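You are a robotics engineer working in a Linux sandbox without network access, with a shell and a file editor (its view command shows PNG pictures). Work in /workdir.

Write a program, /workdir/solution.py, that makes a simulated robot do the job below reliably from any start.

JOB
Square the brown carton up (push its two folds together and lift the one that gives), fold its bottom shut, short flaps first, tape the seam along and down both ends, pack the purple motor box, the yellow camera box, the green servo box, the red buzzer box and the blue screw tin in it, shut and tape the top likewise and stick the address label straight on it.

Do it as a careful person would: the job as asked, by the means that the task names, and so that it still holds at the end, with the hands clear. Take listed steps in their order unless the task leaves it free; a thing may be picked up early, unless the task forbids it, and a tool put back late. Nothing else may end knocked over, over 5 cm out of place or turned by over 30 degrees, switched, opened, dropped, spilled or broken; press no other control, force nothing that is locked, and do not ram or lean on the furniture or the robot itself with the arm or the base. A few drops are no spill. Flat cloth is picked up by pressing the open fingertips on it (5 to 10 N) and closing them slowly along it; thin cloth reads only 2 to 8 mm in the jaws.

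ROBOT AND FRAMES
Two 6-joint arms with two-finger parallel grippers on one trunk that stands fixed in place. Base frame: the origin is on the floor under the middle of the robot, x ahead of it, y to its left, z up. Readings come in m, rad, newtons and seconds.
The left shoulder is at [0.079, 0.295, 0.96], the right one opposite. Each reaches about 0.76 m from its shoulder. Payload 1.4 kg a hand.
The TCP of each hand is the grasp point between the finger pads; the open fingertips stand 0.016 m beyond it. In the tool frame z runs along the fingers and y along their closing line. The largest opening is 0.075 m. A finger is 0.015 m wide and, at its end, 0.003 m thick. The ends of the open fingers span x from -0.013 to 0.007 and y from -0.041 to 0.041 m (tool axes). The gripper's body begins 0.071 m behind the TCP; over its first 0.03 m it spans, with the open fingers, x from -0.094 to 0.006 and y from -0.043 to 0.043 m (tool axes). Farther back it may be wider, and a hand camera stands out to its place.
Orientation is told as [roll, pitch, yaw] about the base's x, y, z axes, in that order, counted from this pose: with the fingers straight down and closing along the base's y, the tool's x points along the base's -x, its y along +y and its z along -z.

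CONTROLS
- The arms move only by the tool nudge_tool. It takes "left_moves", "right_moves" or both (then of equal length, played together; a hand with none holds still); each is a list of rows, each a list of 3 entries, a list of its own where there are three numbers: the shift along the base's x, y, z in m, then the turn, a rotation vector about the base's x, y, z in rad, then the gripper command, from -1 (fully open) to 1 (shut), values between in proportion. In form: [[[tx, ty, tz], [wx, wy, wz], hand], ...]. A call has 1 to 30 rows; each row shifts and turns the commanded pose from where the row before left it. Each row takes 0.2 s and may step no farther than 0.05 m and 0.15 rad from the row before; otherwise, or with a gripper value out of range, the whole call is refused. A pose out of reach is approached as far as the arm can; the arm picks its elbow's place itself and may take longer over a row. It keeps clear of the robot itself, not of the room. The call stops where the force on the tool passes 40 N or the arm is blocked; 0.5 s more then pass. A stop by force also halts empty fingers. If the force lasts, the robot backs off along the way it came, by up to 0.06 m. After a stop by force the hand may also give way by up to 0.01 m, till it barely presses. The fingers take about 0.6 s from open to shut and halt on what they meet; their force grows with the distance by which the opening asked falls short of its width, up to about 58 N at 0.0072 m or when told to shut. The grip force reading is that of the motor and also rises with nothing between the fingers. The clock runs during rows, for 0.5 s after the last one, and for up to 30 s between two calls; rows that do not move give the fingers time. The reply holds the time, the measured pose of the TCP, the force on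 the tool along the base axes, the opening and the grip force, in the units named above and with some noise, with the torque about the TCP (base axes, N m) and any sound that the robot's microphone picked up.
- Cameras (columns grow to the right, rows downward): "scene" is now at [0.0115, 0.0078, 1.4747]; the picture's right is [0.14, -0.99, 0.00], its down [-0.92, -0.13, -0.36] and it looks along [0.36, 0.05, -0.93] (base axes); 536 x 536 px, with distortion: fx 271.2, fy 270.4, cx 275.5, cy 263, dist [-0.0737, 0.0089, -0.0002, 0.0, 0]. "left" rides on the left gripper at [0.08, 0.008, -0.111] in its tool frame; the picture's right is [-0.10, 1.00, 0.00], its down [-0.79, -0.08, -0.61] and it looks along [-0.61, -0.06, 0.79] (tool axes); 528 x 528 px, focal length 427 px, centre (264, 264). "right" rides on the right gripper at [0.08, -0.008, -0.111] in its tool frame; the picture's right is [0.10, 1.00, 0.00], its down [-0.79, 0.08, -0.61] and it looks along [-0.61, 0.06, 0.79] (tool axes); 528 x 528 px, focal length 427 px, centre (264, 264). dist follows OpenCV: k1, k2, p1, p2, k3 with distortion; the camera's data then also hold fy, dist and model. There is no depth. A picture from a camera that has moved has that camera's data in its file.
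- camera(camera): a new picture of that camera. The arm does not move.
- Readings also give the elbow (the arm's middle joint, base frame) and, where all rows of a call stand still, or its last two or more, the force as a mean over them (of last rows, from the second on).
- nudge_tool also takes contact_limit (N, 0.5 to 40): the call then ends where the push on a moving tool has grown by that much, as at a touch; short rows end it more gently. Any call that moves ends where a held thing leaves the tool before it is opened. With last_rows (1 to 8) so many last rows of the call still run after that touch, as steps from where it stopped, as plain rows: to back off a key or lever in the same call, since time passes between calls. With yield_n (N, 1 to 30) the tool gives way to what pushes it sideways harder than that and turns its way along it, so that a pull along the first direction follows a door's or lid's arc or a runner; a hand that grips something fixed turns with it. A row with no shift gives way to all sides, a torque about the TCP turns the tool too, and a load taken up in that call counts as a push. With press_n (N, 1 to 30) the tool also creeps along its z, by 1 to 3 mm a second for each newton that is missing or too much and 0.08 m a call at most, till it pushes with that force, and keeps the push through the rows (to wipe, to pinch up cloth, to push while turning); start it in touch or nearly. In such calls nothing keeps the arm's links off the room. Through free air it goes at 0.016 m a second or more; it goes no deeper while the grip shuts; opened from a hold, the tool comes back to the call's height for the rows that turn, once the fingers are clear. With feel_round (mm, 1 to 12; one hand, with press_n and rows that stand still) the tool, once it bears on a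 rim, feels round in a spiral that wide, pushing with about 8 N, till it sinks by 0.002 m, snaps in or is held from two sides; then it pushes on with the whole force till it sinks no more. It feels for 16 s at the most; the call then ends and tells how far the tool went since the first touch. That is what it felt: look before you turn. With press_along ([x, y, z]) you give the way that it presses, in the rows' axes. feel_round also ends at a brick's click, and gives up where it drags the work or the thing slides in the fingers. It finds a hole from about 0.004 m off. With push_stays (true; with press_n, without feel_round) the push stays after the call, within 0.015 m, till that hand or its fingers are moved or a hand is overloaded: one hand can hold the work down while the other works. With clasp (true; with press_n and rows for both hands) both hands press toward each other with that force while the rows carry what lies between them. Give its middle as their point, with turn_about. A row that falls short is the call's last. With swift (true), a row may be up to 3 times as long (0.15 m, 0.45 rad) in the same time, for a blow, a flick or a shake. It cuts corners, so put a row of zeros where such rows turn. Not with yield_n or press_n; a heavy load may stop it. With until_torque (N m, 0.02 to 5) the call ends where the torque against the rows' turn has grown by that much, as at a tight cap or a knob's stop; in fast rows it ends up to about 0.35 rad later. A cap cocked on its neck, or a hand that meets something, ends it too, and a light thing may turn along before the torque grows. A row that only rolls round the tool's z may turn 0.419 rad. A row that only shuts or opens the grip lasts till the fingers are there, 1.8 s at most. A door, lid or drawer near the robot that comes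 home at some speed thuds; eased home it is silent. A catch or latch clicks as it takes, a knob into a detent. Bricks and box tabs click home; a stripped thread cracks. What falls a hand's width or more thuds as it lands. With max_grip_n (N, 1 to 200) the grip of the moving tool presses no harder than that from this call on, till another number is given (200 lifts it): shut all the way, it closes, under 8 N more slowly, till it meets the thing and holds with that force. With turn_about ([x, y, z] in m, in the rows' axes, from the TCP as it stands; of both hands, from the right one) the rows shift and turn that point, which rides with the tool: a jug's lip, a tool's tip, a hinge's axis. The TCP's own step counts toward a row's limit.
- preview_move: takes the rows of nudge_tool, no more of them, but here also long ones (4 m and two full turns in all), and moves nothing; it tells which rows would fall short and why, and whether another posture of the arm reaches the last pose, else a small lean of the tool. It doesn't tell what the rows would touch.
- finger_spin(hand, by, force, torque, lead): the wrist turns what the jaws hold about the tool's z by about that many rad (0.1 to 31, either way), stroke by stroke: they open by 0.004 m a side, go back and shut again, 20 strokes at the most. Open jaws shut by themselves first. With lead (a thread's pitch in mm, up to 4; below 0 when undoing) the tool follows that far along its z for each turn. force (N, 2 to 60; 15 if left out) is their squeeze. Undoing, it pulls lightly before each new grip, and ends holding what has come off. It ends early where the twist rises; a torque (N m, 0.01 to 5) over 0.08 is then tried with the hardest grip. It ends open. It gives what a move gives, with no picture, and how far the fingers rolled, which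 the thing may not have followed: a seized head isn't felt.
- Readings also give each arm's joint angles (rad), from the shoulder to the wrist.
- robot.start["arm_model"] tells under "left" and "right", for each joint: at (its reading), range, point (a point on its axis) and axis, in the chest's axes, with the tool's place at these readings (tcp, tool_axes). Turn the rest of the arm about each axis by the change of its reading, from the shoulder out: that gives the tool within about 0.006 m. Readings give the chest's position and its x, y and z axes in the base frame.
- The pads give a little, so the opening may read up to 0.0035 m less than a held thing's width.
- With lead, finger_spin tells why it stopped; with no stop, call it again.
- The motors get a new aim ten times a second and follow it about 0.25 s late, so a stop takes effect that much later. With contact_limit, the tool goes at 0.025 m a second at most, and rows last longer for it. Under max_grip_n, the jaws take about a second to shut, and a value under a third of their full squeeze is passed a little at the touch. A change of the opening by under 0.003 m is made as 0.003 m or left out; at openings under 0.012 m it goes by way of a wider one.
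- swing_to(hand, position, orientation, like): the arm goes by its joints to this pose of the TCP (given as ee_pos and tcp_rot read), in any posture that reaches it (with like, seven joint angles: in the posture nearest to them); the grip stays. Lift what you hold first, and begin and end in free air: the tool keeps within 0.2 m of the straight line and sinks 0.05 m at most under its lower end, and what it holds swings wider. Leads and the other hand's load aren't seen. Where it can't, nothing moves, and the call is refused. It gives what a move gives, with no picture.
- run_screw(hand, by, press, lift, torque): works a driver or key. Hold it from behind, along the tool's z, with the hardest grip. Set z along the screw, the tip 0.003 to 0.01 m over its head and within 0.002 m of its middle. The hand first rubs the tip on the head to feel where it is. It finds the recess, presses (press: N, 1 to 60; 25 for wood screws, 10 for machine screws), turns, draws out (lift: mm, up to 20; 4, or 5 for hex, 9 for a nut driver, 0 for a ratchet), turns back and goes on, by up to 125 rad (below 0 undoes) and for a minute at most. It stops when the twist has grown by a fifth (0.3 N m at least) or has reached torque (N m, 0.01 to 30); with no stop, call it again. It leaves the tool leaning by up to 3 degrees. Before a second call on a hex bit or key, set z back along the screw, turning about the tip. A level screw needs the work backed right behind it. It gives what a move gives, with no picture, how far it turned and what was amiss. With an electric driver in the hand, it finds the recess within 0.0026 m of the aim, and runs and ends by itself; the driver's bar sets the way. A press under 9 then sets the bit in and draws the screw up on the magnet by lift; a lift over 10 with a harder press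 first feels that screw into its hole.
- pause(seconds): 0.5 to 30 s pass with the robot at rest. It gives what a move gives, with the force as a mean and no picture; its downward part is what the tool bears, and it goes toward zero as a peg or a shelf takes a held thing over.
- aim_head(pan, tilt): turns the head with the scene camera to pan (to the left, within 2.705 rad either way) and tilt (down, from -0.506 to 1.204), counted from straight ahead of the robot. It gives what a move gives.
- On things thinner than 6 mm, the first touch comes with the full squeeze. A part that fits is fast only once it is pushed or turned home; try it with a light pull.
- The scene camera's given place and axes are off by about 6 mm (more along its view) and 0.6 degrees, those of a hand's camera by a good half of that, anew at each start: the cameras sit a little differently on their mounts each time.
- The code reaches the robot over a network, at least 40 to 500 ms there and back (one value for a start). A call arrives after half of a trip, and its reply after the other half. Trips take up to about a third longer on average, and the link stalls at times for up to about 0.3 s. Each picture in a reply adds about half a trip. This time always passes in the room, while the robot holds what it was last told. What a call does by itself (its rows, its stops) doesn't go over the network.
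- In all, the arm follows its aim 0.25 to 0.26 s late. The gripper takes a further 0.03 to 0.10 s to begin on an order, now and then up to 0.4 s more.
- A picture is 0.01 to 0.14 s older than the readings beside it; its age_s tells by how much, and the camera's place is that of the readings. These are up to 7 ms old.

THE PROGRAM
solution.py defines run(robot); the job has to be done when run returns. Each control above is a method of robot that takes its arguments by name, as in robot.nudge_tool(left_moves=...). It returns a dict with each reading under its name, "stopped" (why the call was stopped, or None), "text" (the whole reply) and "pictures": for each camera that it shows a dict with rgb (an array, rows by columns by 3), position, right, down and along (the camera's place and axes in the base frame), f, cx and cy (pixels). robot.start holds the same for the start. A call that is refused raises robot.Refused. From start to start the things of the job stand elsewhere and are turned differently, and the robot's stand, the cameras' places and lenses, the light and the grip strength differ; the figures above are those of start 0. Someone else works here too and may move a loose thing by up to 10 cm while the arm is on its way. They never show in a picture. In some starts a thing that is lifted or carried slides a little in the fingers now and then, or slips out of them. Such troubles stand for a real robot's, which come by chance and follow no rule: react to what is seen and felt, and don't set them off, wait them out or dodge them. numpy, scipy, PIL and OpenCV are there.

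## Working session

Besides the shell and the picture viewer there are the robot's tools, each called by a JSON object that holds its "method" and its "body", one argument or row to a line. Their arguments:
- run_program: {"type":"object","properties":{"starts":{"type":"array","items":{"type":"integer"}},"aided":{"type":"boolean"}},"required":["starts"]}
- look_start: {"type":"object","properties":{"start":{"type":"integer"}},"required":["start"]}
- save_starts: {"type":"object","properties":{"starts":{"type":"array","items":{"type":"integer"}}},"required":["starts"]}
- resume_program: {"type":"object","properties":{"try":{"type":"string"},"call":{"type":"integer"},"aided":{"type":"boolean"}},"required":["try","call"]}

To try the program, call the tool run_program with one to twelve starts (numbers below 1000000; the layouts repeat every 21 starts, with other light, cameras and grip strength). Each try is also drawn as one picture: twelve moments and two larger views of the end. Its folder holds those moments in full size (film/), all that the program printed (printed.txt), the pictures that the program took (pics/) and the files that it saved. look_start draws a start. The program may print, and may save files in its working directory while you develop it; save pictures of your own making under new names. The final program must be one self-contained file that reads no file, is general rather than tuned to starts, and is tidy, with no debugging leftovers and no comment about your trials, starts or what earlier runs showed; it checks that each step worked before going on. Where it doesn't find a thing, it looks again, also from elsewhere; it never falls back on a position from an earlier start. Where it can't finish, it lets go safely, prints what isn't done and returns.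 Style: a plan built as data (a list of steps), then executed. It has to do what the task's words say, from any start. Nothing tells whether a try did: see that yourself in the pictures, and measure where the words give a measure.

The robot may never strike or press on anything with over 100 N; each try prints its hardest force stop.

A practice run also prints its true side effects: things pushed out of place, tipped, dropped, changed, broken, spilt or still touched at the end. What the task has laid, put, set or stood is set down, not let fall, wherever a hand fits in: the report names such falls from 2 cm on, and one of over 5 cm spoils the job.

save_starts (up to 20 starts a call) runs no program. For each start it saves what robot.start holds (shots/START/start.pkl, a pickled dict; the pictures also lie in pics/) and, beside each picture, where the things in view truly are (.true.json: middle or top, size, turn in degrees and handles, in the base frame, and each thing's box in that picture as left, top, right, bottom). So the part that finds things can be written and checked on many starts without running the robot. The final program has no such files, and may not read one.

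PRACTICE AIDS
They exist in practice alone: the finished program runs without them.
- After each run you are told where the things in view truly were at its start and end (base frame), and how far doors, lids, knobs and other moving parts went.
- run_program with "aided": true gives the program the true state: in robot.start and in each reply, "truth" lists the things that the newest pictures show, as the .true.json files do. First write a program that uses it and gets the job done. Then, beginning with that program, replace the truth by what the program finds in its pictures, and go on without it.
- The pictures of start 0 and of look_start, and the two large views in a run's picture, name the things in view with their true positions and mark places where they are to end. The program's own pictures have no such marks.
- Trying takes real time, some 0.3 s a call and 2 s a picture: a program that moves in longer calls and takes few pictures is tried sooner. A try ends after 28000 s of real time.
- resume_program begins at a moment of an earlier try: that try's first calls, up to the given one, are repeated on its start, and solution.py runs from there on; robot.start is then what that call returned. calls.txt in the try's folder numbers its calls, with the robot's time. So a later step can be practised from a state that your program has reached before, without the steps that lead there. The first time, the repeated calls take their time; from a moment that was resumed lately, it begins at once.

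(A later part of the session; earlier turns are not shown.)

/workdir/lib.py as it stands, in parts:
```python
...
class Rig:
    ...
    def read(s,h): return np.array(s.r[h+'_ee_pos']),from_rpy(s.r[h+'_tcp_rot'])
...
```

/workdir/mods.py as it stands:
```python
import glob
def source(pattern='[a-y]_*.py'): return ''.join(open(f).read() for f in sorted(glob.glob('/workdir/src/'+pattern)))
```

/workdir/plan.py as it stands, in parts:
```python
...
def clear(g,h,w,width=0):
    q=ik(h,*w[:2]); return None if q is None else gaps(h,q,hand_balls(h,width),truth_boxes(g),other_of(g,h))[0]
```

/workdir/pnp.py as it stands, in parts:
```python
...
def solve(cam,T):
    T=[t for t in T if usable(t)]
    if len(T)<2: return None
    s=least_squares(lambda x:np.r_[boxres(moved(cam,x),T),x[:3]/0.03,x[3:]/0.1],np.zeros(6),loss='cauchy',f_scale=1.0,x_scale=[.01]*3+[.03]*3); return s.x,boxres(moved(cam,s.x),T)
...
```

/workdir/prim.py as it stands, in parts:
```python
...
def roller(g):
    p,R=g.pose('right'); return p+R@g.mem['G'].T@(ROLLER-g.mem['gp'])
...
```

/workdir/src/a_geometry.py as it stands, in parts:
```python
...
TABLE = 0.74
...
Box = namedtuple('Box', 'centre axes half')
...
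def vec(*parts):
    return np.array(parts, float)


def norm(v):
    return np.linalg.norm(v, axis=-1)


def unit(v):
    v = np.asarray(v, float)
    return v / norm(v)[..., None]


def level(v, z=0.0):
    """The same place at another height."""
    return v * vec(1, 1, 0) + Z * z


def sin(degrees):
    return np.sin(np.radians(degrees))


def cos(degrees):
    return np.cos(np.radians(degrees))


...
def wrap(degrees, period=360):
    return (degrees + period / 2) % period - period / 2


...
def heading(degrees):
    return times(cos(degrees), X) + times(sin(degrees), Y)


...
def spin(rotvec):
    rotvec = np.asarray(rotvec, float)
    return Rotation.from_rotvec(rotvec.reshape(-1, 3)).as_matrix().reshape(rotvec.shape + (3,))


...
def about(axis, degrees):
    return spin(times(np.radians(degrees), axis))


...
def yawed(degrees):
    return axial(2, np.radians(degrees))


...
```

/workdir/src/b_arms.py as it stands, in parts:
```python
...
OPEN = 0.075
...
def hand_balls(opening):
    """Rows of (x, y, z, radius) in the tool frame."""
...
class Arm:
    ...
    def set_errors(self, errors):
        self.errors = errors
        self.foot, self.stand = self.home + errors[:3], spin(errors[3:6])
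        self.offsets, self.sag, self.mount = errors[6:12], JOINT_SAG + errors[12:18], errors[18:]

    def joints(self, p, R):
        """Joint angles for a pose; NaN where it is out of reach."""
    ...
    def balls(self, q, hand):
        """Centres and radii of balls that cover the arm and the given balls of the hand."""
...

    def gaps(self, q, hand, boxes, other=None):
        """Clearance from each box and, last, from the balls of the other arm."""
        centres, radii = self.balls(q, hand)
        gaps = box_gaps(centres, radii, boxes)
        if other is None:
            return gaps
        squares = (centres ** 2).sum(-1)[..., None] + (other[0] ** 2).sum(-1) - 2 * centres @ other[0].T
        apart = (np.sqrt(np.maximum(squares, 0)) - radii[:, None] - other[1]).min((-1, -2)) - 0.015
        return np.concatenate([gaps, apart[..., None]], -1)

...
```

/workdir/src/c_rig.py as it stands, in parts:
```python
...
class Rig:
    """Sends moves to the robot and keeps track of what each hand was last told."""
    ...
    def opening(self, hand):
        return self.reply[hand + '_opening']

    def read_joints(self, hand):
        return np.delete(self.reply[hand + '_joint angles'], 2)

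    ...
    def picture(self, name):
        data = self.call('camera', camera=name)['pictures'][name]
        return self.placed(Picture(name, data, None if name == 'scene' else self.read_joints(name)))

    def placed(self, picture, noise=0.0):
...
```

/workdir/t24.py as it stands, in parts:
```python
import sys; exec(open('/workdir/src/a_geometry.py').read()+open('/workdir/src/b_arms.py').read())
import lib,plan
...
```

View /workdir/v/a.png

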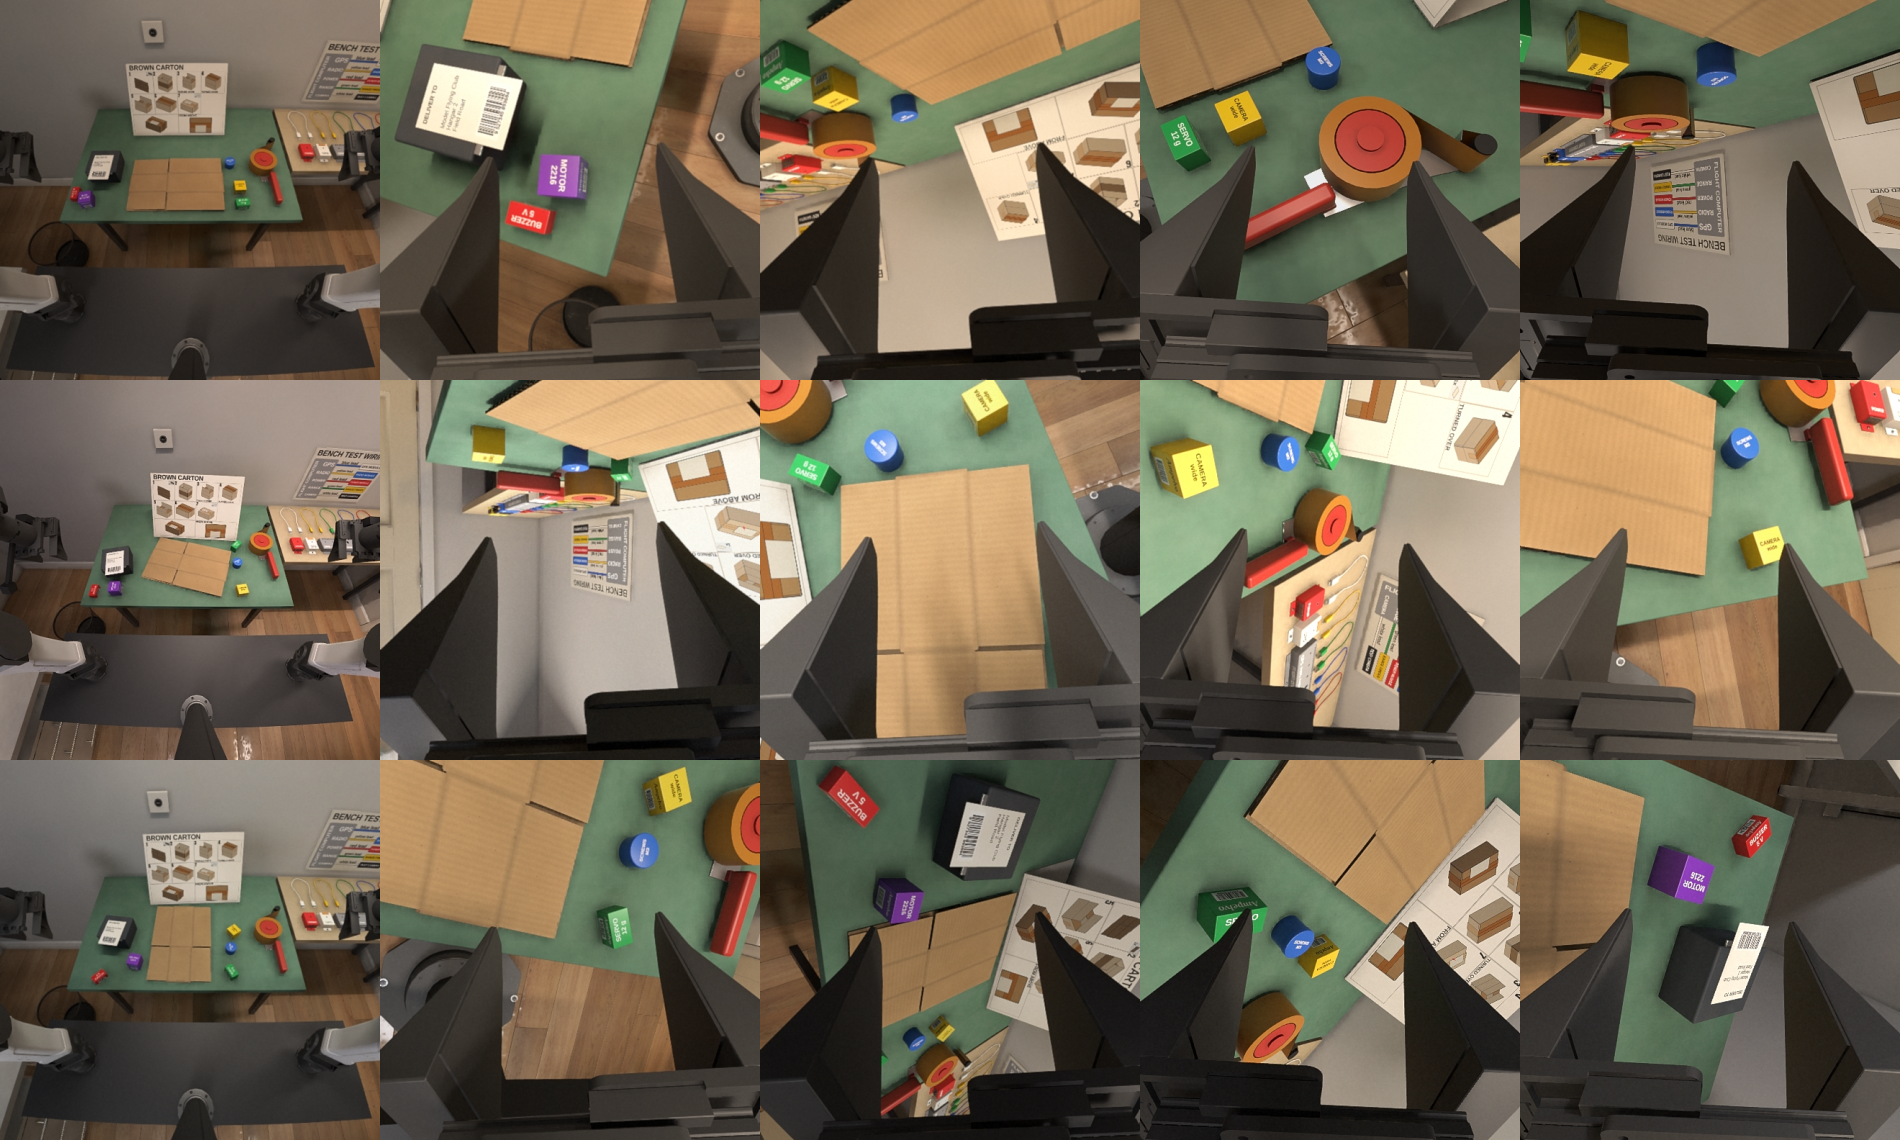

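```bash
cd /workdir/src; cat > d_pictures.py <<'E'

# ---------------------------------------------------------------------------------------------------------------------
# Pictures, and fitting the outlines of solids to them
# ---------------------------------------------------------------------------------------------------------------------

# Middle and half width of the hue (degrees), least and most saturation, least and most brightness.
COLOURS = {
    'purple': (278, 28, 0.25, 1.1, 0.06, 9),
    'yellow': (52, 11, 0.52, 1.1, 0.15, 9),
    'green': (135, 28, 0.36, 1.1, 0.08, 9),
    'red': (1, 12, 0.48, 1.1, 0.12, 9),
    'blue': (217, 22, 0.40, 1.1, 0.08, 9),
    'card': (31, 11, 0.30, 0.72, 0.18, 9),
    'tape': (31, 11, 0.60, 1.1, 0.12, 9),
    'white': (0, 360, -1, 0.25, 0.72, 9),
    'dark': (0, 360, -1, 0.33, -1, 0.40),
    'table': (120, 45, 0.11, 0.42, 0.15, 9),
}

Solid = namedtuple('Solid', 'colour corners')           # a prism; corners are two rings, (2, sides, 3)
Fit = namedtuple('Fit', 'values match seen')            # match: 0 to 1; seen: the share of the outline in view


def ramp(value, edge, width):
    return np.clip((value - edge) / width + 0.5, 0, 1)


class Picture:
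    def __init__(self, name, data, joints):
        self.name, self.joints, self.rgb = name, joints, data['rgb']
        axes = Rotation.from_matrix(np.array([data['right'], data['down'], data['along']], float).T).as_matrix()
        self.reading = self.p, self.R = np.array(data['position'], float), axes
        self.focus, self.middle = vec(data['f'], data.get('fy', data['f'])), vec(data['cx'], data['cy'])
        self.bulge = np.array(data.get('dist', [0, 0]), float)[:2]
        self.image = cv2.GaussianBlur(self.rgb.astype(np.float32), (0, 0), 0.6)
        self.image /= np.percentile(self.image.max(2), 97)
        self.hsv = cv2.cvtColor(self.image, cv2.COLOR_RGB2HSV)
        self.clear = np.ones(self.rgb.shape[:2], np.float32)
        self.maps = {}

    def project(self, points):
        seen = (points - self.p) @ self.R
        x = np.clip(seen[..., :2] / np.maximum(seen[..., 2:], 0.01), -2, 2)
        r2 = (x * x).sum(-1, keepdims=True)
        return x * (1 + self.bulge[0] * r2 + self.bulge[1] * r2 * r2) * self.focus + self.middle

    def rays(self, pixels):
        x = bent = (pixels - self.middle) / self.focus
        for _ in range(8):
            r2 = (x * x).sum(-1, keepdims=True)
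            x = bent / (1 + self.bulge[0] * r2 + self.bulge[1] * r2 * r2)
        return x @ self.R[:, :2].T + self.R[:, 2]

    def on_level(self, pixels, z):
        rays = self.rays(pixels)
        return self.p + rays * (z - self.p[2]) / np.minimum(rays[..., 2:], -0.01)

    def likeness(self, colour):
        """How well each pixel matches a colour, 0 to 1."""
        if colour not in self.maps:
            hue, width, pale, vivid, dim, bright = COLOURS[colour]
            h, s, v = np.moveaxis(self.hsv, 2, 0)
            self.maps[colour] = (ramp(-np.abs(wrap(h - hue)), -width, 6) * ramp(s, pale, 0.08) * ramp(-s, -vivid, 0.08)
                                 * ramp(v, dim, 0.08) * ramp(-v, -bright, 0.1)).astype(np.float32)
        return self.maps[colour]

    def hide(self, centres, radii):
        """Marks what lies behind the hull of some balls as unseen."""
        front = (centres - self.p) @ self.R[:, 2] > radii + 0.012
        if front.any():
            rim = heading(np.arange(0, 360, 30)) @ self.R.T
            pixels = self.project(centres[front, None] + radii[front, None, None] * rim).reshape(-1, 2)
            cv2.fillConvexPoly(self.clear, cv2.convexHull(pixels.round().astype(np.int32)), 0)


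def sample(image, pixels):
    pixels = np.atleast_2d(pixels).astype(np.float32)
    shape = pixels.shape[:-1]
    pixels = pixels.reshape(len(pixels), -1, 2)
    return cv2.remap(image, pixels[..., 0], pixels[..., 1], cv2.INTER_LINEAR).reshape(shape + image.shape[2:])


def block(colour, box):
    signs = np.array([[(x, y, z) for x, y in ((-1, -1), (1, -1), (1, 1), (-1, 1))] for z in (-1, 1)])
    return Solid(colour, box.centre + (signs * box.half) @ box.axes.T)


def drum(colour, centre, axes, radius, height):
    ring = heading(np.arange(0, 360, 12)) * radius * 1.003
    return Solid(colour, centre + np.array([ring - Z * height / 2, ring + Z * height / 2]) @ axes.T)


def faces(corners):
    """Outward normals and a point of each face: the sides, then the two ends."""
    low, high = corners
    normals = np.cross(np.roll(low, -1, 0) - low, high - low)
    up = np.cross(low[1] - low[0], low[2] - low[1])
    normals, points = unit(np.vstack([normals, -up, up])), np.vstack([low, low[0], high[0]])
    return normals * np.sign(((points - corners.mean((0, 1))) * normals).sum(1))[:, None], points


def entry(corners, eye, rays):
    """Where along each ray it enters a solid; infinite where it misses."""
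    normals, points = faces(corners)
    slope = rays @ normals.T + 1e-12
    t = ((points - eye) * normals).sum(1) / slope
    enter, leave = np.where(slope < 0, t, 0).max(1), np.where(slope > 0, t, np.inf).min(1)
    return np.where(enter < leave, enter, np.inf)


class Outline:
    """Points along the edges that bound the coloured solids in one picture. Solids of no colour only hide others."""

    def __init__(self, solids, picture):
        rows, first = [], 0
        for index, (colour, corners) in enumerate(solids):
            k, (normals, points) = corners.shape[1], faces(corners)
            front, pixels = ((picture.p - points) * normals).sum(1) > 0, picture.project(corners.reshape(-1, 3))
            for i in range(k if colour else 0):
                j = (i + 1) % k
                for a, b, face in ((i, j, k), (k + i, k + j, k + 1), (j, k + j, j)):
                    if front[i] != front[face]:
                        count = norm(pixels[a] - pixels[b]) / (3 if picture.name == 'scene' else 7)
                        count = min(int(count + 0.4 + 0.3 * (i % 3)), 80)
                        rows += [(index, first + a, first + b, (n + 0.5) / count) for n in range(count)]
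            first += 2 * k
        rows = np.array(rows).reshape(-1, 4)
        owner, self.a, self.b = rows[:, :3].T.astype(int)
        self.u = rows[:, 3:]
        points = self.points(solids)
        pixels = picture.project(points)
        normals = unit(picture.project(self.points(solids, 0.01)) - pixels + 1e-9)[:, ::-1] * (1, -1)
        middles = picture.project(np.array([solid.corners.mean((0, 1)) for solid in solids]))
        normals *= np.sign(((pixels - middles[owner]) * normals).sum(1))[:, None]
        rays, beside = points - picture.p, picture.rays(pixels + 2 * normals)
        colours = np.array([solid.colour or '' for solid in solids])[owner]
        bare, shown, outer = (np.ones(len(rows), bool) for _ in range(3))
        for index, (colour, corners) in enumerate(solids):
            free = (owner == index) | (entry(corners, picture.p, rays) > 1 - 0.001 / norm(rays))
            bare, shown = bare & (free | (not colour)), shown & free
            outer &= (colours != colour) | np.isinf(entry(corners, picture.p, beside))
        if len(rows):
            shown &= (rays @ picture.R[:, 2] > 0.04) & (sample(picture.clear, pixels - 3 * normals) > 0.9)
            shown &= sample(picture.clear, pixels + 3 * normals) > 0.9
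        self.seen = shown.sum() / max(bare.sum(), 1)
        self.a, self.b, self.u = self.a[shown], self.b[shown], self.u[shown]
        self.pixels, self.normals, self.colours, self.outer = pixels[shown], normals[shown], colours[shown], outer[shown]

    def points(self, solids, ahead=0.0):
        corners = np.concatenate([solid.corners.reshape(-1, 3) for solid in solids])
        return corners[self.a] + (corners[self.b] - corners[self.a]) * (self.u + ahead)

    def offsets(self, solids, picture):
        """How far (px) each point has moved outwards since the outline was drawn."""
        return ((picture.project(self.points(solids)) - self.pixels) * self.normals).sum(1)

    def evidence(self, picture, reach):
        """For each point and each half pixel across the outline: the contrast, and how much it looks like its edge."""
        across = np.arange(-2 * reach - 4, 2 * reach + 5) / 2
        pixels = self.pixels[:, None] + across[:, None] * self.normals[:, None]
        if not len(pixels):
            return np.zeros((2, 0, len(across) - 8))
        along = self.normals[:, None, ::-1] * (1, -1) * (0.7 if picture.name == 'scene' else 1.5)
        shade = sum(sample(picture.image, pixels + k * along) for k in (-1, 0, 1)) / 3
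        contrast = norm(shade[:, 6:-2] - shade[:, 2:-6])
        like = np.zeros(pixels.shape[:2])
        for colour in set(self.colours):
            like[self.colours == colour] = sample(picture.likeness(colour), pixels[self.colours == colour])
        inside, outside = like[:, :-8], like[:, 8:]
        crest = np.minimum(contrast / (cv2.dilate(contrast, np.ones((1, 7))) + 1e-6), 1) ** 4
        fitting = np.where(self.outer[:, None], inside * (1 - 0.6 * outside), 0.6 * np.minimum(inside + outside, 1))
        return np.array([contrast, contrast ** 2 / (contrast ** 2 + 0.07 ** 2) * crest * fitting])


def linearise(stage, values, spread):
    """The outlines at some values, and how their points move (px) with each value, in units of its spread."""
    solids, pictures = stage(values)
    outlines = [Outline(solids, picture) for picture in pictures]
    columns = []
    for change in np.diag(spread * 0.01):
        solids, pictures = stage(values + change)
        columns.append(np.concatenate([o.offsets(solids, p) for o, p in zip(outlines, pictures)]) / 0.01)
    return outlines, stage(values)[1], np.array(columns).T


def best_shift(slopes, scores, prior, width):
    """Searches the change of the values that lays the most points on edges, by a shrinking cloud of guesses."""
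    rng, size, reach = np.random.default_rng(1), slopes.shape[1], scores.shape[1] // 2
    mean, cloud = np.zeros(size), np.eye(size) * width ** 2
    for _ in range(14):
        blur = np.clip(0.7 * np.sqrt(np.median(((slopes @ cloud) * slopes).sum(1))), 1, 16)
        soft = np.tanh(cv2.GaussianBlur(scores, (int(3 * blur) * 2 + 1, 1), blur) * blur ** 0.7)
        guesses = rng.multivariate_normal(mean, cloud, 150 * size)
        where = np.clip((2 * guesses @ slopes.T).round().astype(int) + reach, 0, 2 * reach)
        merit = 0.6 * soft[np.arange(len(slopes)), where].sum(1) - ((guesses - prior) ** 2).sum(1) / 2
        elite = guesses[np.argsort(-merit)[:12 * size]]
        mean, cloud = elite.mean(0), 0.75 * np.atleast_2d(np.cov(elite.T)) + 0.25 * cloud
    return mean


def fit(stage, expected, spread, searches=(1, 0.4), polishes=(2, 1.2), start=None):
    """Finds the values for which stage(values), a pair of solids and pictures, shows the best matching outlines."""
    expected, spread = np.array(expected, float), np.array(spread, float)
    values = expected if start is None else start
    for width in searches:
        outlines, pictures, slopes = linearise(stage, values, spread)
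        if len(slopes) < 8:
            return Fit(values, 0.0, 0.0)
        reach = int(np.clip(2.5 * width * np.percentile(norm(slopes), 90), 4, 70))
        scores = np.vstack([o.evidence(p, reach)[1] for o, p in zip(outlines, pictures)])
        some = slice(None, None, 1 + len(slopes) // 900)
        values = values + spread * best_shift(slopes[some], scores[some], (expected - values) / spread, width)
    for scale in polishes:
        outlines, pictures, slopes = linearise(stage, values, spread)
        if len(slopes) < 8:
            return Fit(values, 0.0, 0.0)
        reach = int(2 * scale + 1)
        contrast, scores = np.concatenate([o.evidence(p, reach) for o, p in zip(outlines, pictures)], 1)
        across, rows = np.arange(-2 * reach, 2 * reach + 1) / 2, np.arange(len(slopes))
        peak = (scores / (1 + (across / (2 * scale)) ** 2))[:, 1:-1].argmax(1) + 1
        left, top, right = (contrast[rows, peak + k] for k in (-1, 0, 1))
        found = across[peak] + np.clip((right - left) / np.maximum(2 * top - left - right, 1e-6), -2, 2) / 4
        outer, change = np.concatenate([o.outer for o in outlines]), np.zeros(len(values))
        for _ in range(6):
            near = scores[rows, peak] / (1 + ((found - slopes @ change) / (0.6 * scale)) ** 2)
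            weighted = slopes.T * near * np.where(outer, 1.0, 0.5)
            change = np.linalg.solve(weighted @ slopes + np.eye(len(values)),
                                     weighted @ found + (expected - values) / spread)
        values = values + spread * change
    return Fit(values, near[outer].sum() / max(outer.sum(), 8), max(o.seen for o in outlines))

E
cat > e_things.py <<'E'

# ---------------------------------------------------------------------------------------------------------------------
# The shapes of the things
# ---------------------------------------------------------------------------------------------------------------------

ITEMS = {
    'blue screw tin': vec(0.044, 0.044, 0.032),
    'red buzzer box': vec(0.028, 0.052, 0.026),
    'yellow camera box': vec(0.042, 0.042, 0.036),
    'green servo box': vec(0.050, 0.030, 0.034),
    'purple motor box': vec(0.045, 0.045, 0.048),
}
LABEL = vec(0.114, 0.076, 0.0004)
FEEDER = vec(0.118, 0.120, 0.075)

# The tape gun in its own frame: x to the nose, y to its back, z along the roller.
ROLLER = vec(0.144, -0.053, 0)
ROLL = vec(0.036, 0.008, 0)
GUN_HEIGHT = 0.029
GUN_BALLS = np.array([(x, -0.016, 0, 0.02) for x in (-0.14, -0.11, -0.08, -0.05)]
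                     + [(*(ROLL + 0.03 * heading(a)), 0.034) for a in range(0, 360, 60)]
                     + [(x, y, z, 0.014) for x, y in ((0.144, -0.053), (0.134, -0.035), (0.11, -0.04))
                        for z in (-0.016, 0.016)])

# The carton in its own frame: x along the seams, z from the bottom to the top.
LENGTH, WIDTH, FLAP, CARD = 0.22, 0.15, 0.076, 0.003
HALF = vec(0.1135, 0.078, 0.0475)                       # outside, with the flaps shut
LONG_HINGE, SHORT_HINGE = 0.045, 0.042


def placed(values, z):
    """The pose of a thing that stands at (x, y, yaw) with its middle at a height over the table."""
    return vec(values[0], values[1], TABLE + z), yawed(values[2])


def item_box(name, values):
    return Box(*placed(values, ITEMS[name][2] / 2), ITEMS[name] / 2)


def item_solids(name, box):
    colour = name.split()[0]
    return [drum(colour, box.centre, box.axes, box.half[0], 2 * box.half[2]) if 'tin' in name else block(colour, box)]


def label_solids(p, R):
    return [block('white', Box(p, R, LABEL / 2))]


def feeder_box(label):
    """The feeder under a label at (x, y, yaw), whose x axis points at its free end."""
    p, R = placed(label, FEEDER[2] / 2 - 0.0005)
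    return Box(p - 0.026 * R[:, 0], R, FEEDER / 2)


def gun_solids(p, R):
    return [drum('tape', p + R @ vec(0.036, 0.008, 0.003), R, 0.0545, 0.048),
            drum('red', p + R @ vec(0.036, 0.008, 0.027), R, 0.038, 0.002),
            block('red', Box(p + R @ vec(-0.094, -0.016, 0), R, vec(0.059, 0.0115, 0.0145))),
            drum('dark', p + R @ ROLLER, R, 0.0105, 0.052)]


def gun_boxes(p, R):
    return [Box(p + R @ ROLL, R, vec(0.05, 0.05, GUN_HEIGHT)),
            Box(p + R @ vec(-0.08, -0.016, -0.007), R, vec(0.074, 0.014, 0.022)),
            Box(p + R @ vec(0.12, -0.04, 0), R, vec(0.036, 0.024, GUN_HEIGHT))]


def carton_plates(p, R, skew, flaps):
    """Walls and flaps as boxes. skew is the angle at the fold that gives (90 when square); flaps holds the angles
    (0 straight on, 90 shut) of the flaps at -z and at +z, each in the order of the walls at -y, +x, +y, -x."""
    across = heading(180 - skew) * WIDTH
    folds = [(X * LENGTH * a + across * b) / 2 for a, b in ((-1, -1), (1, -1), (1, 1), (-1, 1), (-1, -1))]
    plates = []
    for i, (a, b) in enumerate(zip(folds, folds[1:])):
        along, hinge = unit(b - a), SHORT_HINGE if i % 2 else LONG_HINGE
        out, half = vec(along[1], -along[0], 0), norm(b - a) / 2
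        middle = (a + b) / 2 + out * (CARD / 2 + 0.0005 * (i % 2))
        plates.append(Box(p + R @ middle, R @ np.array([Z, along, out]).T, vec(hinge, half, CARD / 2)))
        for end, angle in zip((-Z, Z), flaps[:, i]):
            up = end * cos(angle) - out * sin(angle)
            plates.append(Box(p + R @ (middle + end * hinge + up * FLAP / 2),
                              R @ np.array([up, along, end * sin(angle) + out * cos(angle)]).T,
                              vec(FLAP / 2, half - 0.003 * (i % 2), CARD / 2)))
    return plates


class Carton:
    """The carton as it lies on a long wall or stands on either end. Its place is (x, y, yaw of its x axis)."""

    def __init__(self, place):
        self.place, self.skew, self.lying = np.array(place, float), 2.0, True
        self.flaps = np.zeros((2, 4))                   # when it stands: the lower flaps, then the upper ones

    def pose(self):
        if self.lying:
            R = yawed(self.place[2]) @ about(X, 90)
            return level(np.r_[self.place[:2], 0], TABLE + 0.0035) + R @ heading(180 - self.skew) * WIDTH / 2, R
        return placed(self.place, 0.048 if self.flaps[0, 0] else LONG_HINGE + FLAP)

    def plates(self):
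        return carton_plates(*self.pose(), self.skew, self.flaps)

    def solids(self):
        return [block('card', plate) for plate in self.plates()]

    def changed(self, **changes):
        other = Carton(self.place)
        other.__dict__.update(self.__dict__, flaps=self.flaps.copy())
        other.__dict__.update(changes)
        return other

E
cat > ../dv.py <<'E'
"""dev helpers: exec the modules, load calibration data, draw overlays"""
import mods,pickle,time,os
exec(mods.source(os.environ.get('MODS','[a-y]_*.py')))
np.set_printoptions(precision=4,suppress=True,linewidth=170)
class Fake:
    def __init__(s): s.start=pickle.load(open('/workdir/shots/0/start.pkl','rb'))
def truth_of(D):
    T={}
    for d in D:
        for t in d[3]: T[t['name']]=t
    return T
def true_things(T):
    t=T['brown carton']; o={n:vec(*T[n]['centre'][:2],T[n]['yaw']) for n in ITEMS}
    o['carton']=vec(*t['centre'][:2],t['yaw']+180); t=T['address label']; o['label']=vec(*t['centre'][:2],t['yaw']-90); t=T['red tape gun']; o['gun']=vec(*t['centre'][:2],t['yaw']); return o
def draw(solids,pic,crop=None,k=2):
    x,y,w=crop or (0,0,pic.rgb.shape[0]); im=np.clip(cv2.resize(pic.image[y:y+w,x:x+w,::-1]*(0.6+0.4*pic.clear[y:y+w,x:x+w,None]),None,fx=k,fy=k,interpolation=cv2.INTER_CUBIC)*235,0,255).astype(np.uint8).copy(); o=Outline(solids,pic)
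    for p,u in zip(o.pixels,o.outer): cv2.circle(im,tuple(int(v) for v in ((p-(x,y)+0.5)*k-0.5).round()),1,(255,0,255) if u else (255,255,0),-1)
    return im
def sheet(ims,cols,size=None):
    if size: ims=[cv2.resize(i,(size,size*i.shape[0]//i.shape[1]),interpolation=cv2.INTER_AREA) for i in ims]
    ims=ims+[ims[0]*0]*(-len(ims)%cols); cv2.imwrite('/workdir/v/a.png',np.vstack([np.hstack(ims[i:i+cols]) for i in range(0,len(ims),cols)]))
E
python3 - <<'E'
s=open('c_rig.py').read()
s=s.replace("""        return self.placed(Picture(name, data, None if name == 'scene' else self.read_joints(name)))
""","""        picture = self.placed(Picture(name, data, None if name == 'scene' else self.read_joints(name)))
        for hand, arm in self.arms.items():
            arm.hide_in(picture, self.joints(hand), self.opening(hand))
        return picture
""")
open('c_rig.py','w').write(s)
s=open('b_arms.py').read()
s=s.replace("""    def gaps(self, q,""","""    def hide_in(self, picture, q, opening):
        \"\"\"Marks the part of a picture that the arm covers.\"\"\"
        hand = hand_balls(opening)
        centres, radii = self.balls(q, hand)
        x, y, z = np.pad(hand[:, :3], ((10, 0), (0, 0)), constant_values=np.nan).T
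        parts = [(z > -0.07) & (y > 0), (z > -0.07) & (y < 0), (z < -0.05) & (z > -0.1)]
        if picture.name != self.name:
            parts += [slice(0, 3), slice(2, 4), slice(3, 8), slice(7, 10), (z < -0.07) & (x < 0),
                      (z < -0.1) & (x >= 0), np.r_[8, 9, np.flatnonzero(z < -0.14)]]
        for part in parts:
            picture.hide(centres[part], radii[part] + (0.001 if picture.name == self.name else 0.007))

    def gaps(self, q,""")
open('b_arms.py','w').write(s)
E
cd ..; cat > t25.py <<'E'
from dv import *
def load(s):
    D=pickle.load(open(f'runs/085_start{s}/cal.pkl','rb')); g=Rig(Fake()); P=[]
    for n,d,j,t in D[:-1]:
        p=g.placed(Picture(n,d,j.get(n)))
        for h,a in g.arms.items(): a.hide_in(p,j[h],OPEN)
        P.append(p)
    return g,P,true_things(truth_of(D))
def solids(o):
    S=Carton(o['carton']).solids()+label_solids(*placed(o['label'],0.075))+[block(None,feeder_box(o['label']))]+gun_solids(*placed(o['gun'],GUN_HEIGHT))
    for n in ITEMS: S+=item_solids(n,item_box(n,o[n]))
    return S
def coarse(g,P,S):
    for h,a in g.arms.items():
        mine=[p for p in P if p.name==h]
        def stage(x): e=np.zeros(24); e[6:12]=x[:6]; e[:3]=x[6:]; a.set_errors(e); return S,[g.placed(p) for p in mine]
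        t=time.time(); f=fit(stage,np.zeros(9),[0.02]*3+[0.04]*3+[0.008]*3,(1,0.4,0.2),(3,2)); stage(f.values); print(h,(f.values*1000).round(),round(f.match,2),round(time.time()-t,1))
    def stage(x): g.head_mount=x; return S,[g.placed(P[0])]
    f=fit(stage,np.zeros(6),[0.006]*3+[0.01]*3); stage(f.values); print((f.values*1000).round(),f.match)
if __name__=='__main__':
    g,P,o=load(1); S=solids(o); coarse(g,P,S)
    sheet([draw(S,P[0],(70,130,350),3)]+[draw(S,P[i]) for i in(1,4,11,15,13)],3,640)
E
python3 t25.py
```

```text
left [ 4.  2. 25.  7.  3. 51. 14.  4. 10.] 0.31 1.5
right [-14.  11.  13.  20. -18. -24.  11.  -1.  12.] 0.32 1.4
[ 1.  3. -3. -3. 17.  3.] 0.6153685930814647
```

View /workdir/v/a.png

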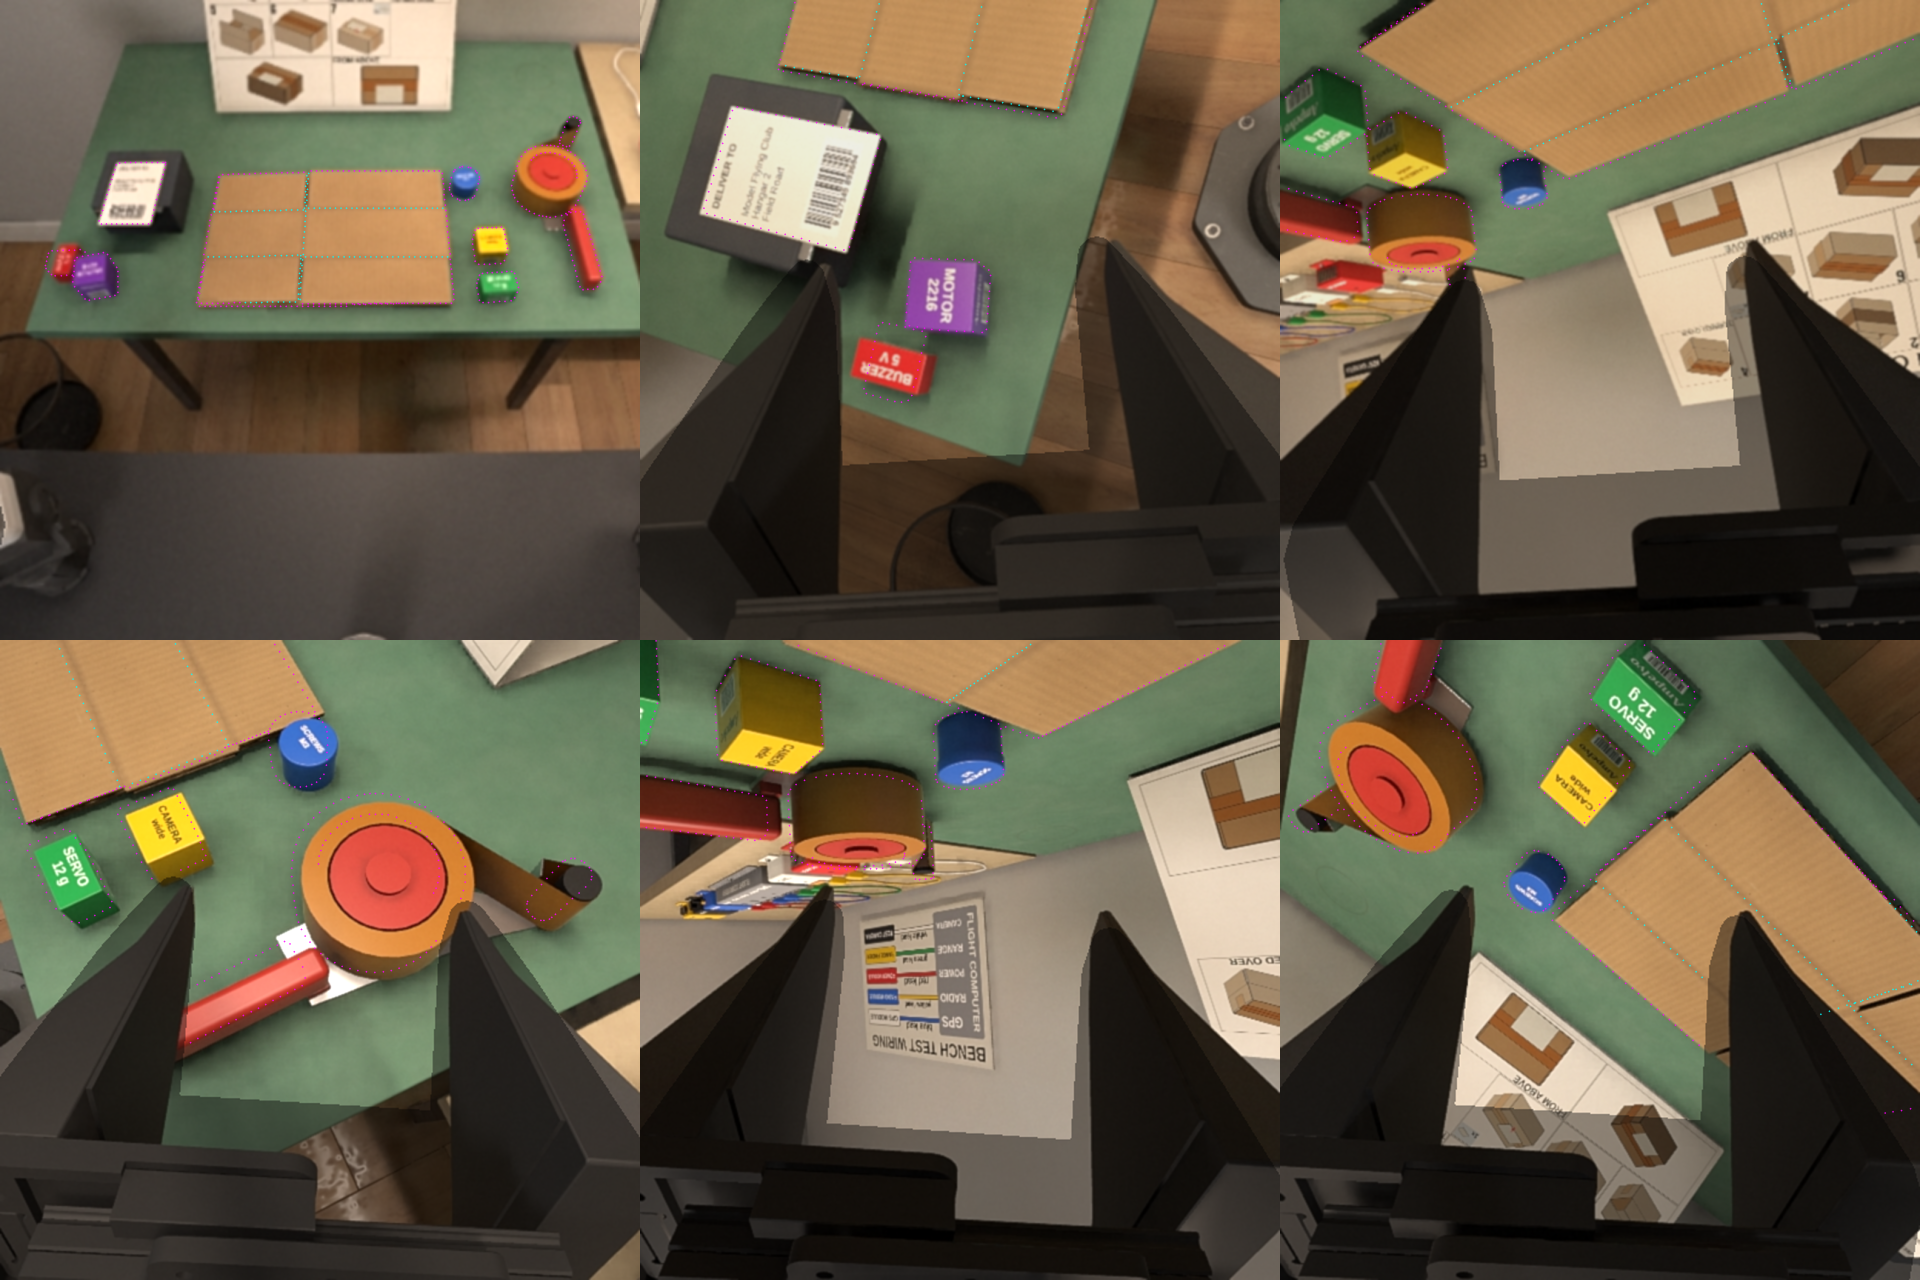

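```bash
cd /workdir; python3 - <<'E'
import json
for t in json.load(open('shots/1/pics/000_scene.true.json'))['things']:
    if t['name'].split()[0] in('purple','yellow','green','blue','red'): print(t['name'],t['size'])
E
sed -i "s/'red buzzer box': vec(0.028, 0.052, 0.026)/'red buzzer box': vec(0.052, 0.028, 0.026)/" src/e_things.py; sed -i "s/(0.001 if picture.name == self.name else 0.007)/(0.003 if picture.name == self.name else 0.007)/" src/b_arms.py
cat > t26.py <<'E'
from t25 import *
out={}
for s in(1,6,9,13,16):
    g,P,o=load(s); S=solids(o); coarse(g,P,S); M=[]
    for p in P:
        p0,R0=p.p,p.R; c=p0+R0[:,2]*0.25
        def stage(x): D=spin(x[3:]); p.p,p.R=c+D@(p0-c)+x[:3],D@R0; return S,[p]
        f=fit(stage,np.zeros(6),[0.006]*3+[0.015]*3,(1,0.4),(3,2,1.2,1.2)); stage(f.values); M.append(f.match)
    print(s,np.round(M,2)); out[s]=[(p.p,p.R) for p in P],M
    if s==1: sheet([draw(S,P[i],(0,0,400),3) for i in(1,4,11,15,13,12)],3,640)
pickle.dump(out,open('v/free.pkl','wb'))
E
python3 t26.py
```

```text
purple motor box [0.045, 0.045, 0.048]
yellow camera box [0.042, 0.042, 0.036]
green servo box [0.05, 0.03, 0.034]
red buzzer box [0.052, 0.028, 0.026]
blue screw tin [0.044, 0.044, 0.032]
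red tape gun [0.307, 0.125, 0.058]
left [ 4.  2. 24.  8.  2. 52. 15.  4. 10.] 0.32 1.5
right [-14.  12.  13.  19. -18. -24.  11.  -2.  12.] 0.32 1.5
[ 2.  3. -3. -4. 16.  4.] 0.634081505237582
1 [0.63 0.57 0.68 0.55 0.4  0.39 0.44 0.4  0.36 0.47 0.42 0.41 0.78 0.51 0.72 0.45 0.47 0.59 0.48]
left [  8. -23.   9.  -1.  -1.  79.   3.   7.   4.] 0.3 1.5
right [ -2.  20.  33. -82.   0.  11.  -7.  -0.  23.] 0.35 1.4
[-6.  4. -2. -6.  3. -5.] 0.6540493037523125
6 [0.66 0.55 0.43 0.63 0.78 0.4  0.35 0.37 0.49 0.44 0.39 0.43 0.49 0.37 0.69 0.44 0.39 0.71 0.42]
left [-14. -40.  23. -42. -22. -23.  -4.  -0.  -8.] 0.29 1.5
right [ -9.   5.  14.  29. -17. -77.  14.   2.   6.] 0.36 1.4
[ -7.   3. -11. -12.   0.  -9.] 0.6586056817036561
9 [0.66 0.43 0.63 0.33 0.37 0.54 0.45 0.42 0.55 0.57 0.38 0.41 0.46 0.39 0.69 0.47 0.52 0.42 0.41]
left [  1. -12.  -2.  28. -17.  16.  12.   2.  -0.] 0.33 1.4
right [  1.  17.  11.  33. -30.  31.  18.  -3.  11.] 0.32 1.4
[-4.  9. -8. -4.  0. -2.] 0.6445286120871614
13 [0.65 0.58 0.43 0.43 0.44 0.45 0.38 0.52 0.51 0.48 0.47 0.52 0.46 0.53 0.48 0.69 0.52 0.65 0.43]
left [-11.   3. -13.  -7. -32.  16.  -1.   3.   2.] 0.33 1.4
right [-15.  15.  32.   4. -39.   2.  12.  -3.  17.] 0.3 1.4
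[-2.  0. -2.  0. 11.  2.] 0.6152710528552511
16 [0.62 0.47 0.65 0.42 0.45 0.42 0.37 0.43 0.43 0.66 0.37 0.37 0.38 0.42 0.41 0.66 0.37 0.61 0.74]
```

View /workdir/v/a.png

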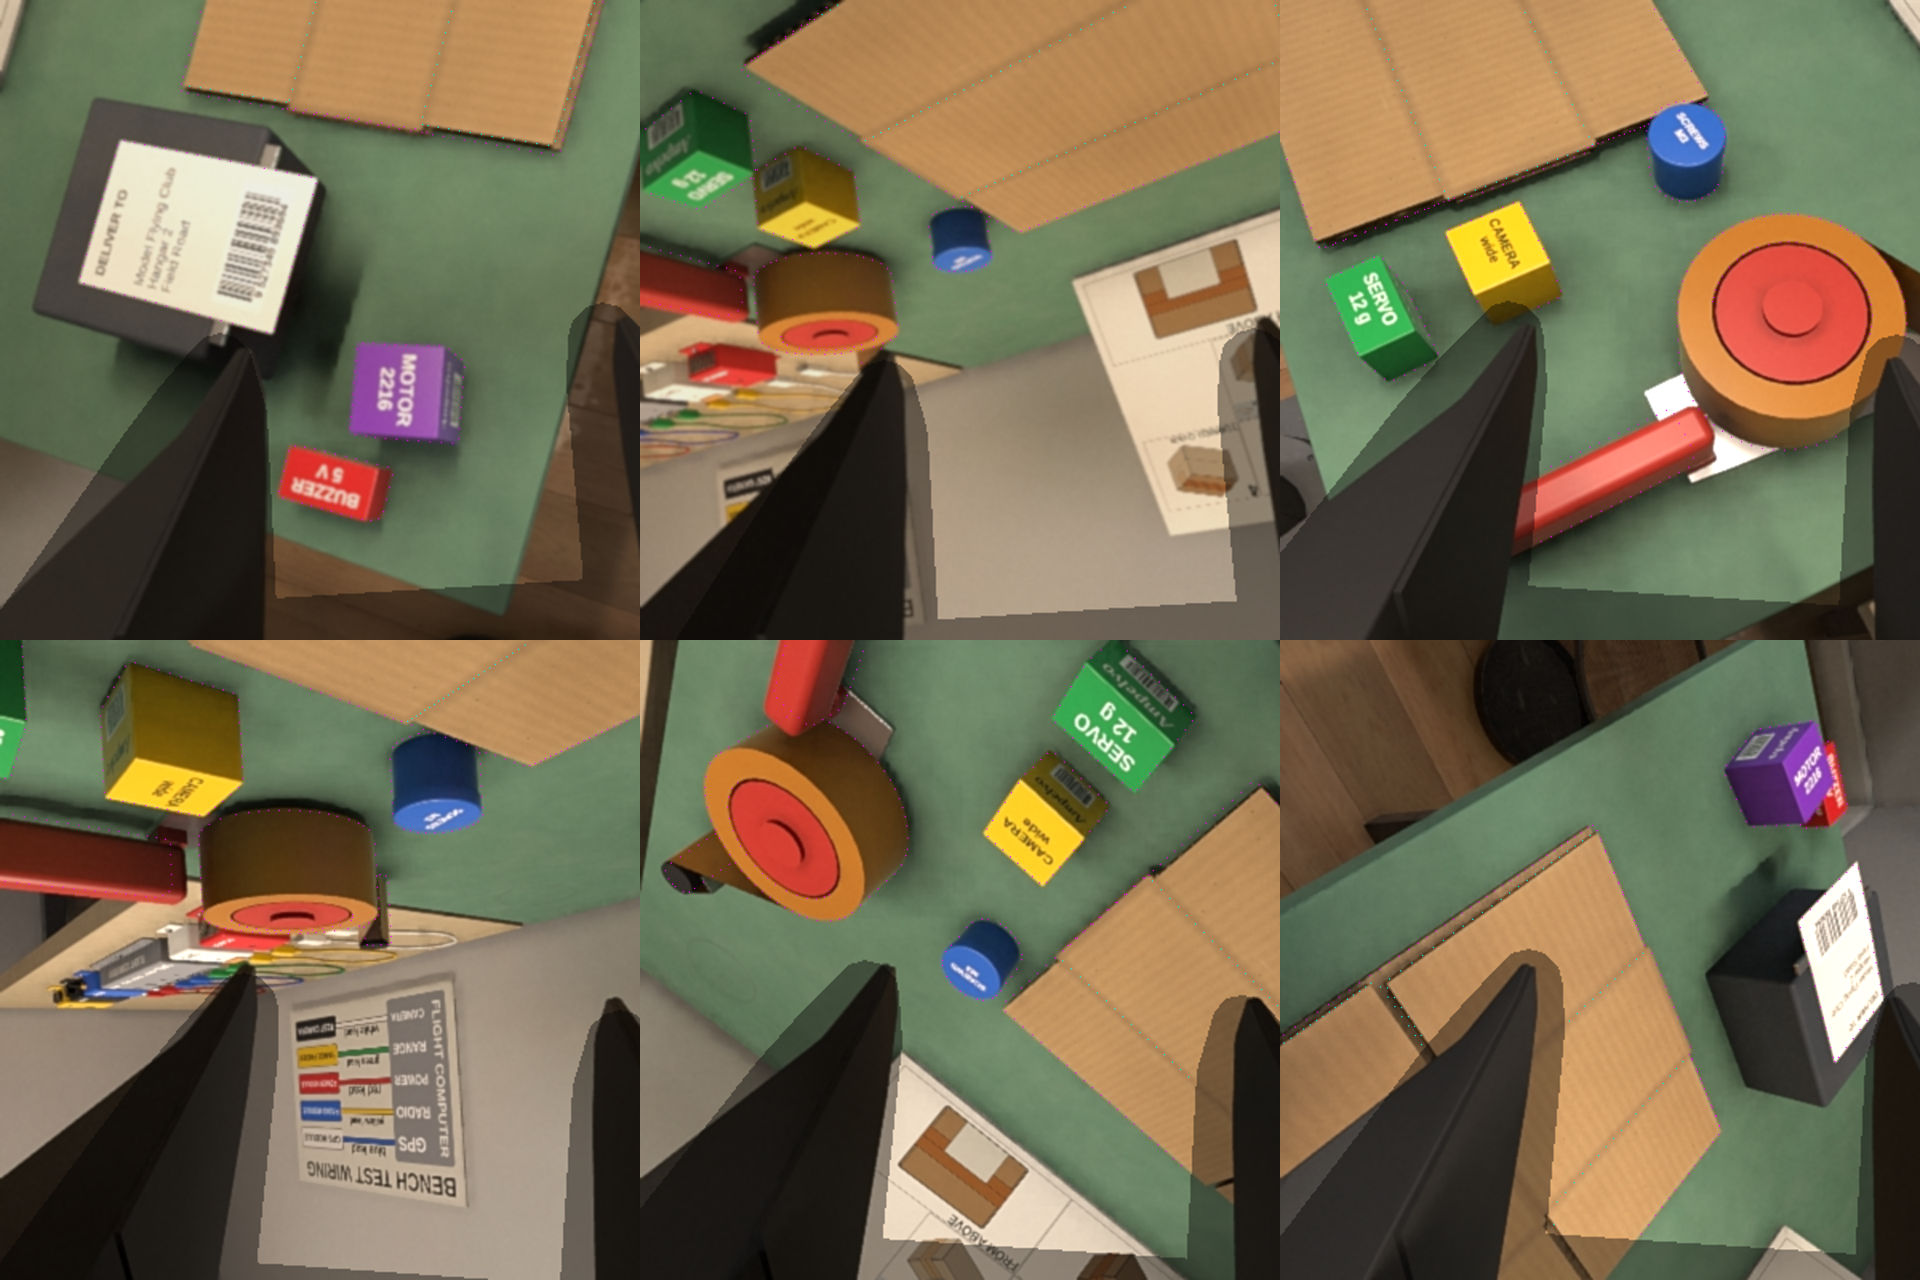

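```bash
cd /workdir; cat > t27.py <<'E'
from t25 import *
import sys
F=pickle.load(open('v/free.pkl','rb'))
names='rx ry rz rr rh hubr hubz hx hy hz ha hb hc ox oy oz or oh | flap si li off skew lh sh z | tinr labl labw labz'.replace('| ','').split()
d0=np.r_[.036,.008,.003,.0545,.048,.038,.027,-.094,-.016,0,.059,.0115,.0145,.144,-.053,0,.0105,.052, .076,.003,0,.0005,2,.045,.042,.0035, .022,.114,.076,.075]; sd=np.full(len(d0),0.002); sd[22]=0.3
def shapes(o,d):
    p,R=placed(o['gun'],GUN_HEIGHT); S=[drum('tape',p+R@d[:3],R,d[3],d[4]),drum('red',p+R@vec(d[0],d[1],d[6]),R,d[5],0.002),block('red',Box(p+R@d[7:10],R,d[10:13])),drum('dark',p+R@d[13:16],R,d[16],d[17])]
    flap,si,li,off,skew,lh,sh,z=d[18:26]; R=yawed(o['carton'][2])@about(X,90); across=heading(180-skew)*WIDTH; p=level(np.r_[o['carton'][:2],0],TABLE+z)+R@across/2
    folds=[(X*LENGTH*a+across*b)/2 for a,b in((-1,-1),(1,-1),(1,1),(-1,1),(-1,-1))]
    for i,(a,b) in enumerate(zip(folds,folds[1:])):
        al=unit(b-a); hinge=sh if i%2 else lh; out=vec(al[1],-al[0],0); half=norm(b-a)/2; m=(a+b)/2+out*(CARD/2+off*(i%2)); A=R@np.array([Z,al,out]).T
        S.append(block('card',Box(p+R@m,A,vec(hinge,half,CARD/2))))
        for e in(-Z,Z): S.append(block('card',Box(p+R@(m+e*(hinge+flap/2)),A,vec(flap/2,half-(si if i%2 else li),CARD/2))))
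    S+=[block('white',Box(*placed(o['label'],d[29]),vec(d[27],d[28],0.0004)/2)),block(None,feeder_box(o['label']))]
    for n in ITEMS:
        b=item_box(n,o[n]); S+=item_solids(n,b._replace(half=vec(d[26],d[26],b.half[2])) if 'tin' in n else b)
    return S
print(' '.join(f'{n:>5}' for n in names))
for s in(1,6,9,13):
    g,P,o=load(s); K=list(o); n=len(d0)
    def stage(x):
        for p,(p0,R0),y in zip(P,F[s][0],x[n+24:].reshape(-1,6)): p.p,p.R=p0+y[:3],spin(y[3:])@R0
        return shapes({k:o[k]+x[n+3*i:n+3*i+3] for i,k in enumerate(K)},x[:n]),P
    f=fit(stage,np.r_[d0,np.zeros(24+6*len(P))],np.r_[sd,[0.0003,0.0003,0.3]*8,[0.005]*3*len(P)*2],(),(3,2,2,1.2,1.2)); v=f.values[:n]*1000; v[22]/=1000
    print(' '.join(f'{a:5.1f}' for a in v),round(f.match,2))
E
time python3 t27.py
```

```text
   rx    ry    rz    rr    rh  hubr  hubz    hx    hy    hz    ha    hb    hc    ox    oy    oz    or    oh  flap    si    li   off  skew    lh    sh     z  tinr  labl  labw  labz
 36.1   8.7   1.4  53.9  49.0  37.9  25.0 -88.4 -18.1   0.8  64.4   9.5  15.1 141.5 -51.8   0.9  11.8  52.8  77.8   3.5   3.6  -2.8   1.6  43.0  41.0   6.1  20.8 115.3  76.8  74.8 0.66
 36.0   8.7   1.5  54.0  49.0  35.6  26.3 -88.7 -18.6   0.9  64.3   9.3  15.5 141.7 -51.0   0.4  12.1  53.4  75.3   3.7   3.7  -2.3   1.6  45.9  43.9   5.6  20.9 115.2  77.0  75.2 0.63
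 37.3   8.2   1.0  54.2  48.6  35.6  25.4 -87.7 -18.9   0.0  64.7   9.4  15.3 142.9 -52.0   0.1  12.0  52.8  76.9   3.5   3.8  -2.7   1.4  43.9  41.5   6.8  20.9 114.9  76.5  75.5 0.65
 36.6   9.2   1.4  54.1  48.7  38.0  24.9 -88.6 -17.5   1.1  64.4   9.5  15.3 143.5 -51.8   0.5  11.4  52.4  75.6   2.8   4.2   0.1   2.0  45.2  41.2   4.8  20.9 115.2  76.8  75.7 0.67
real	0m15.863s
user	0m18.268s
sys	0m0.396s
```

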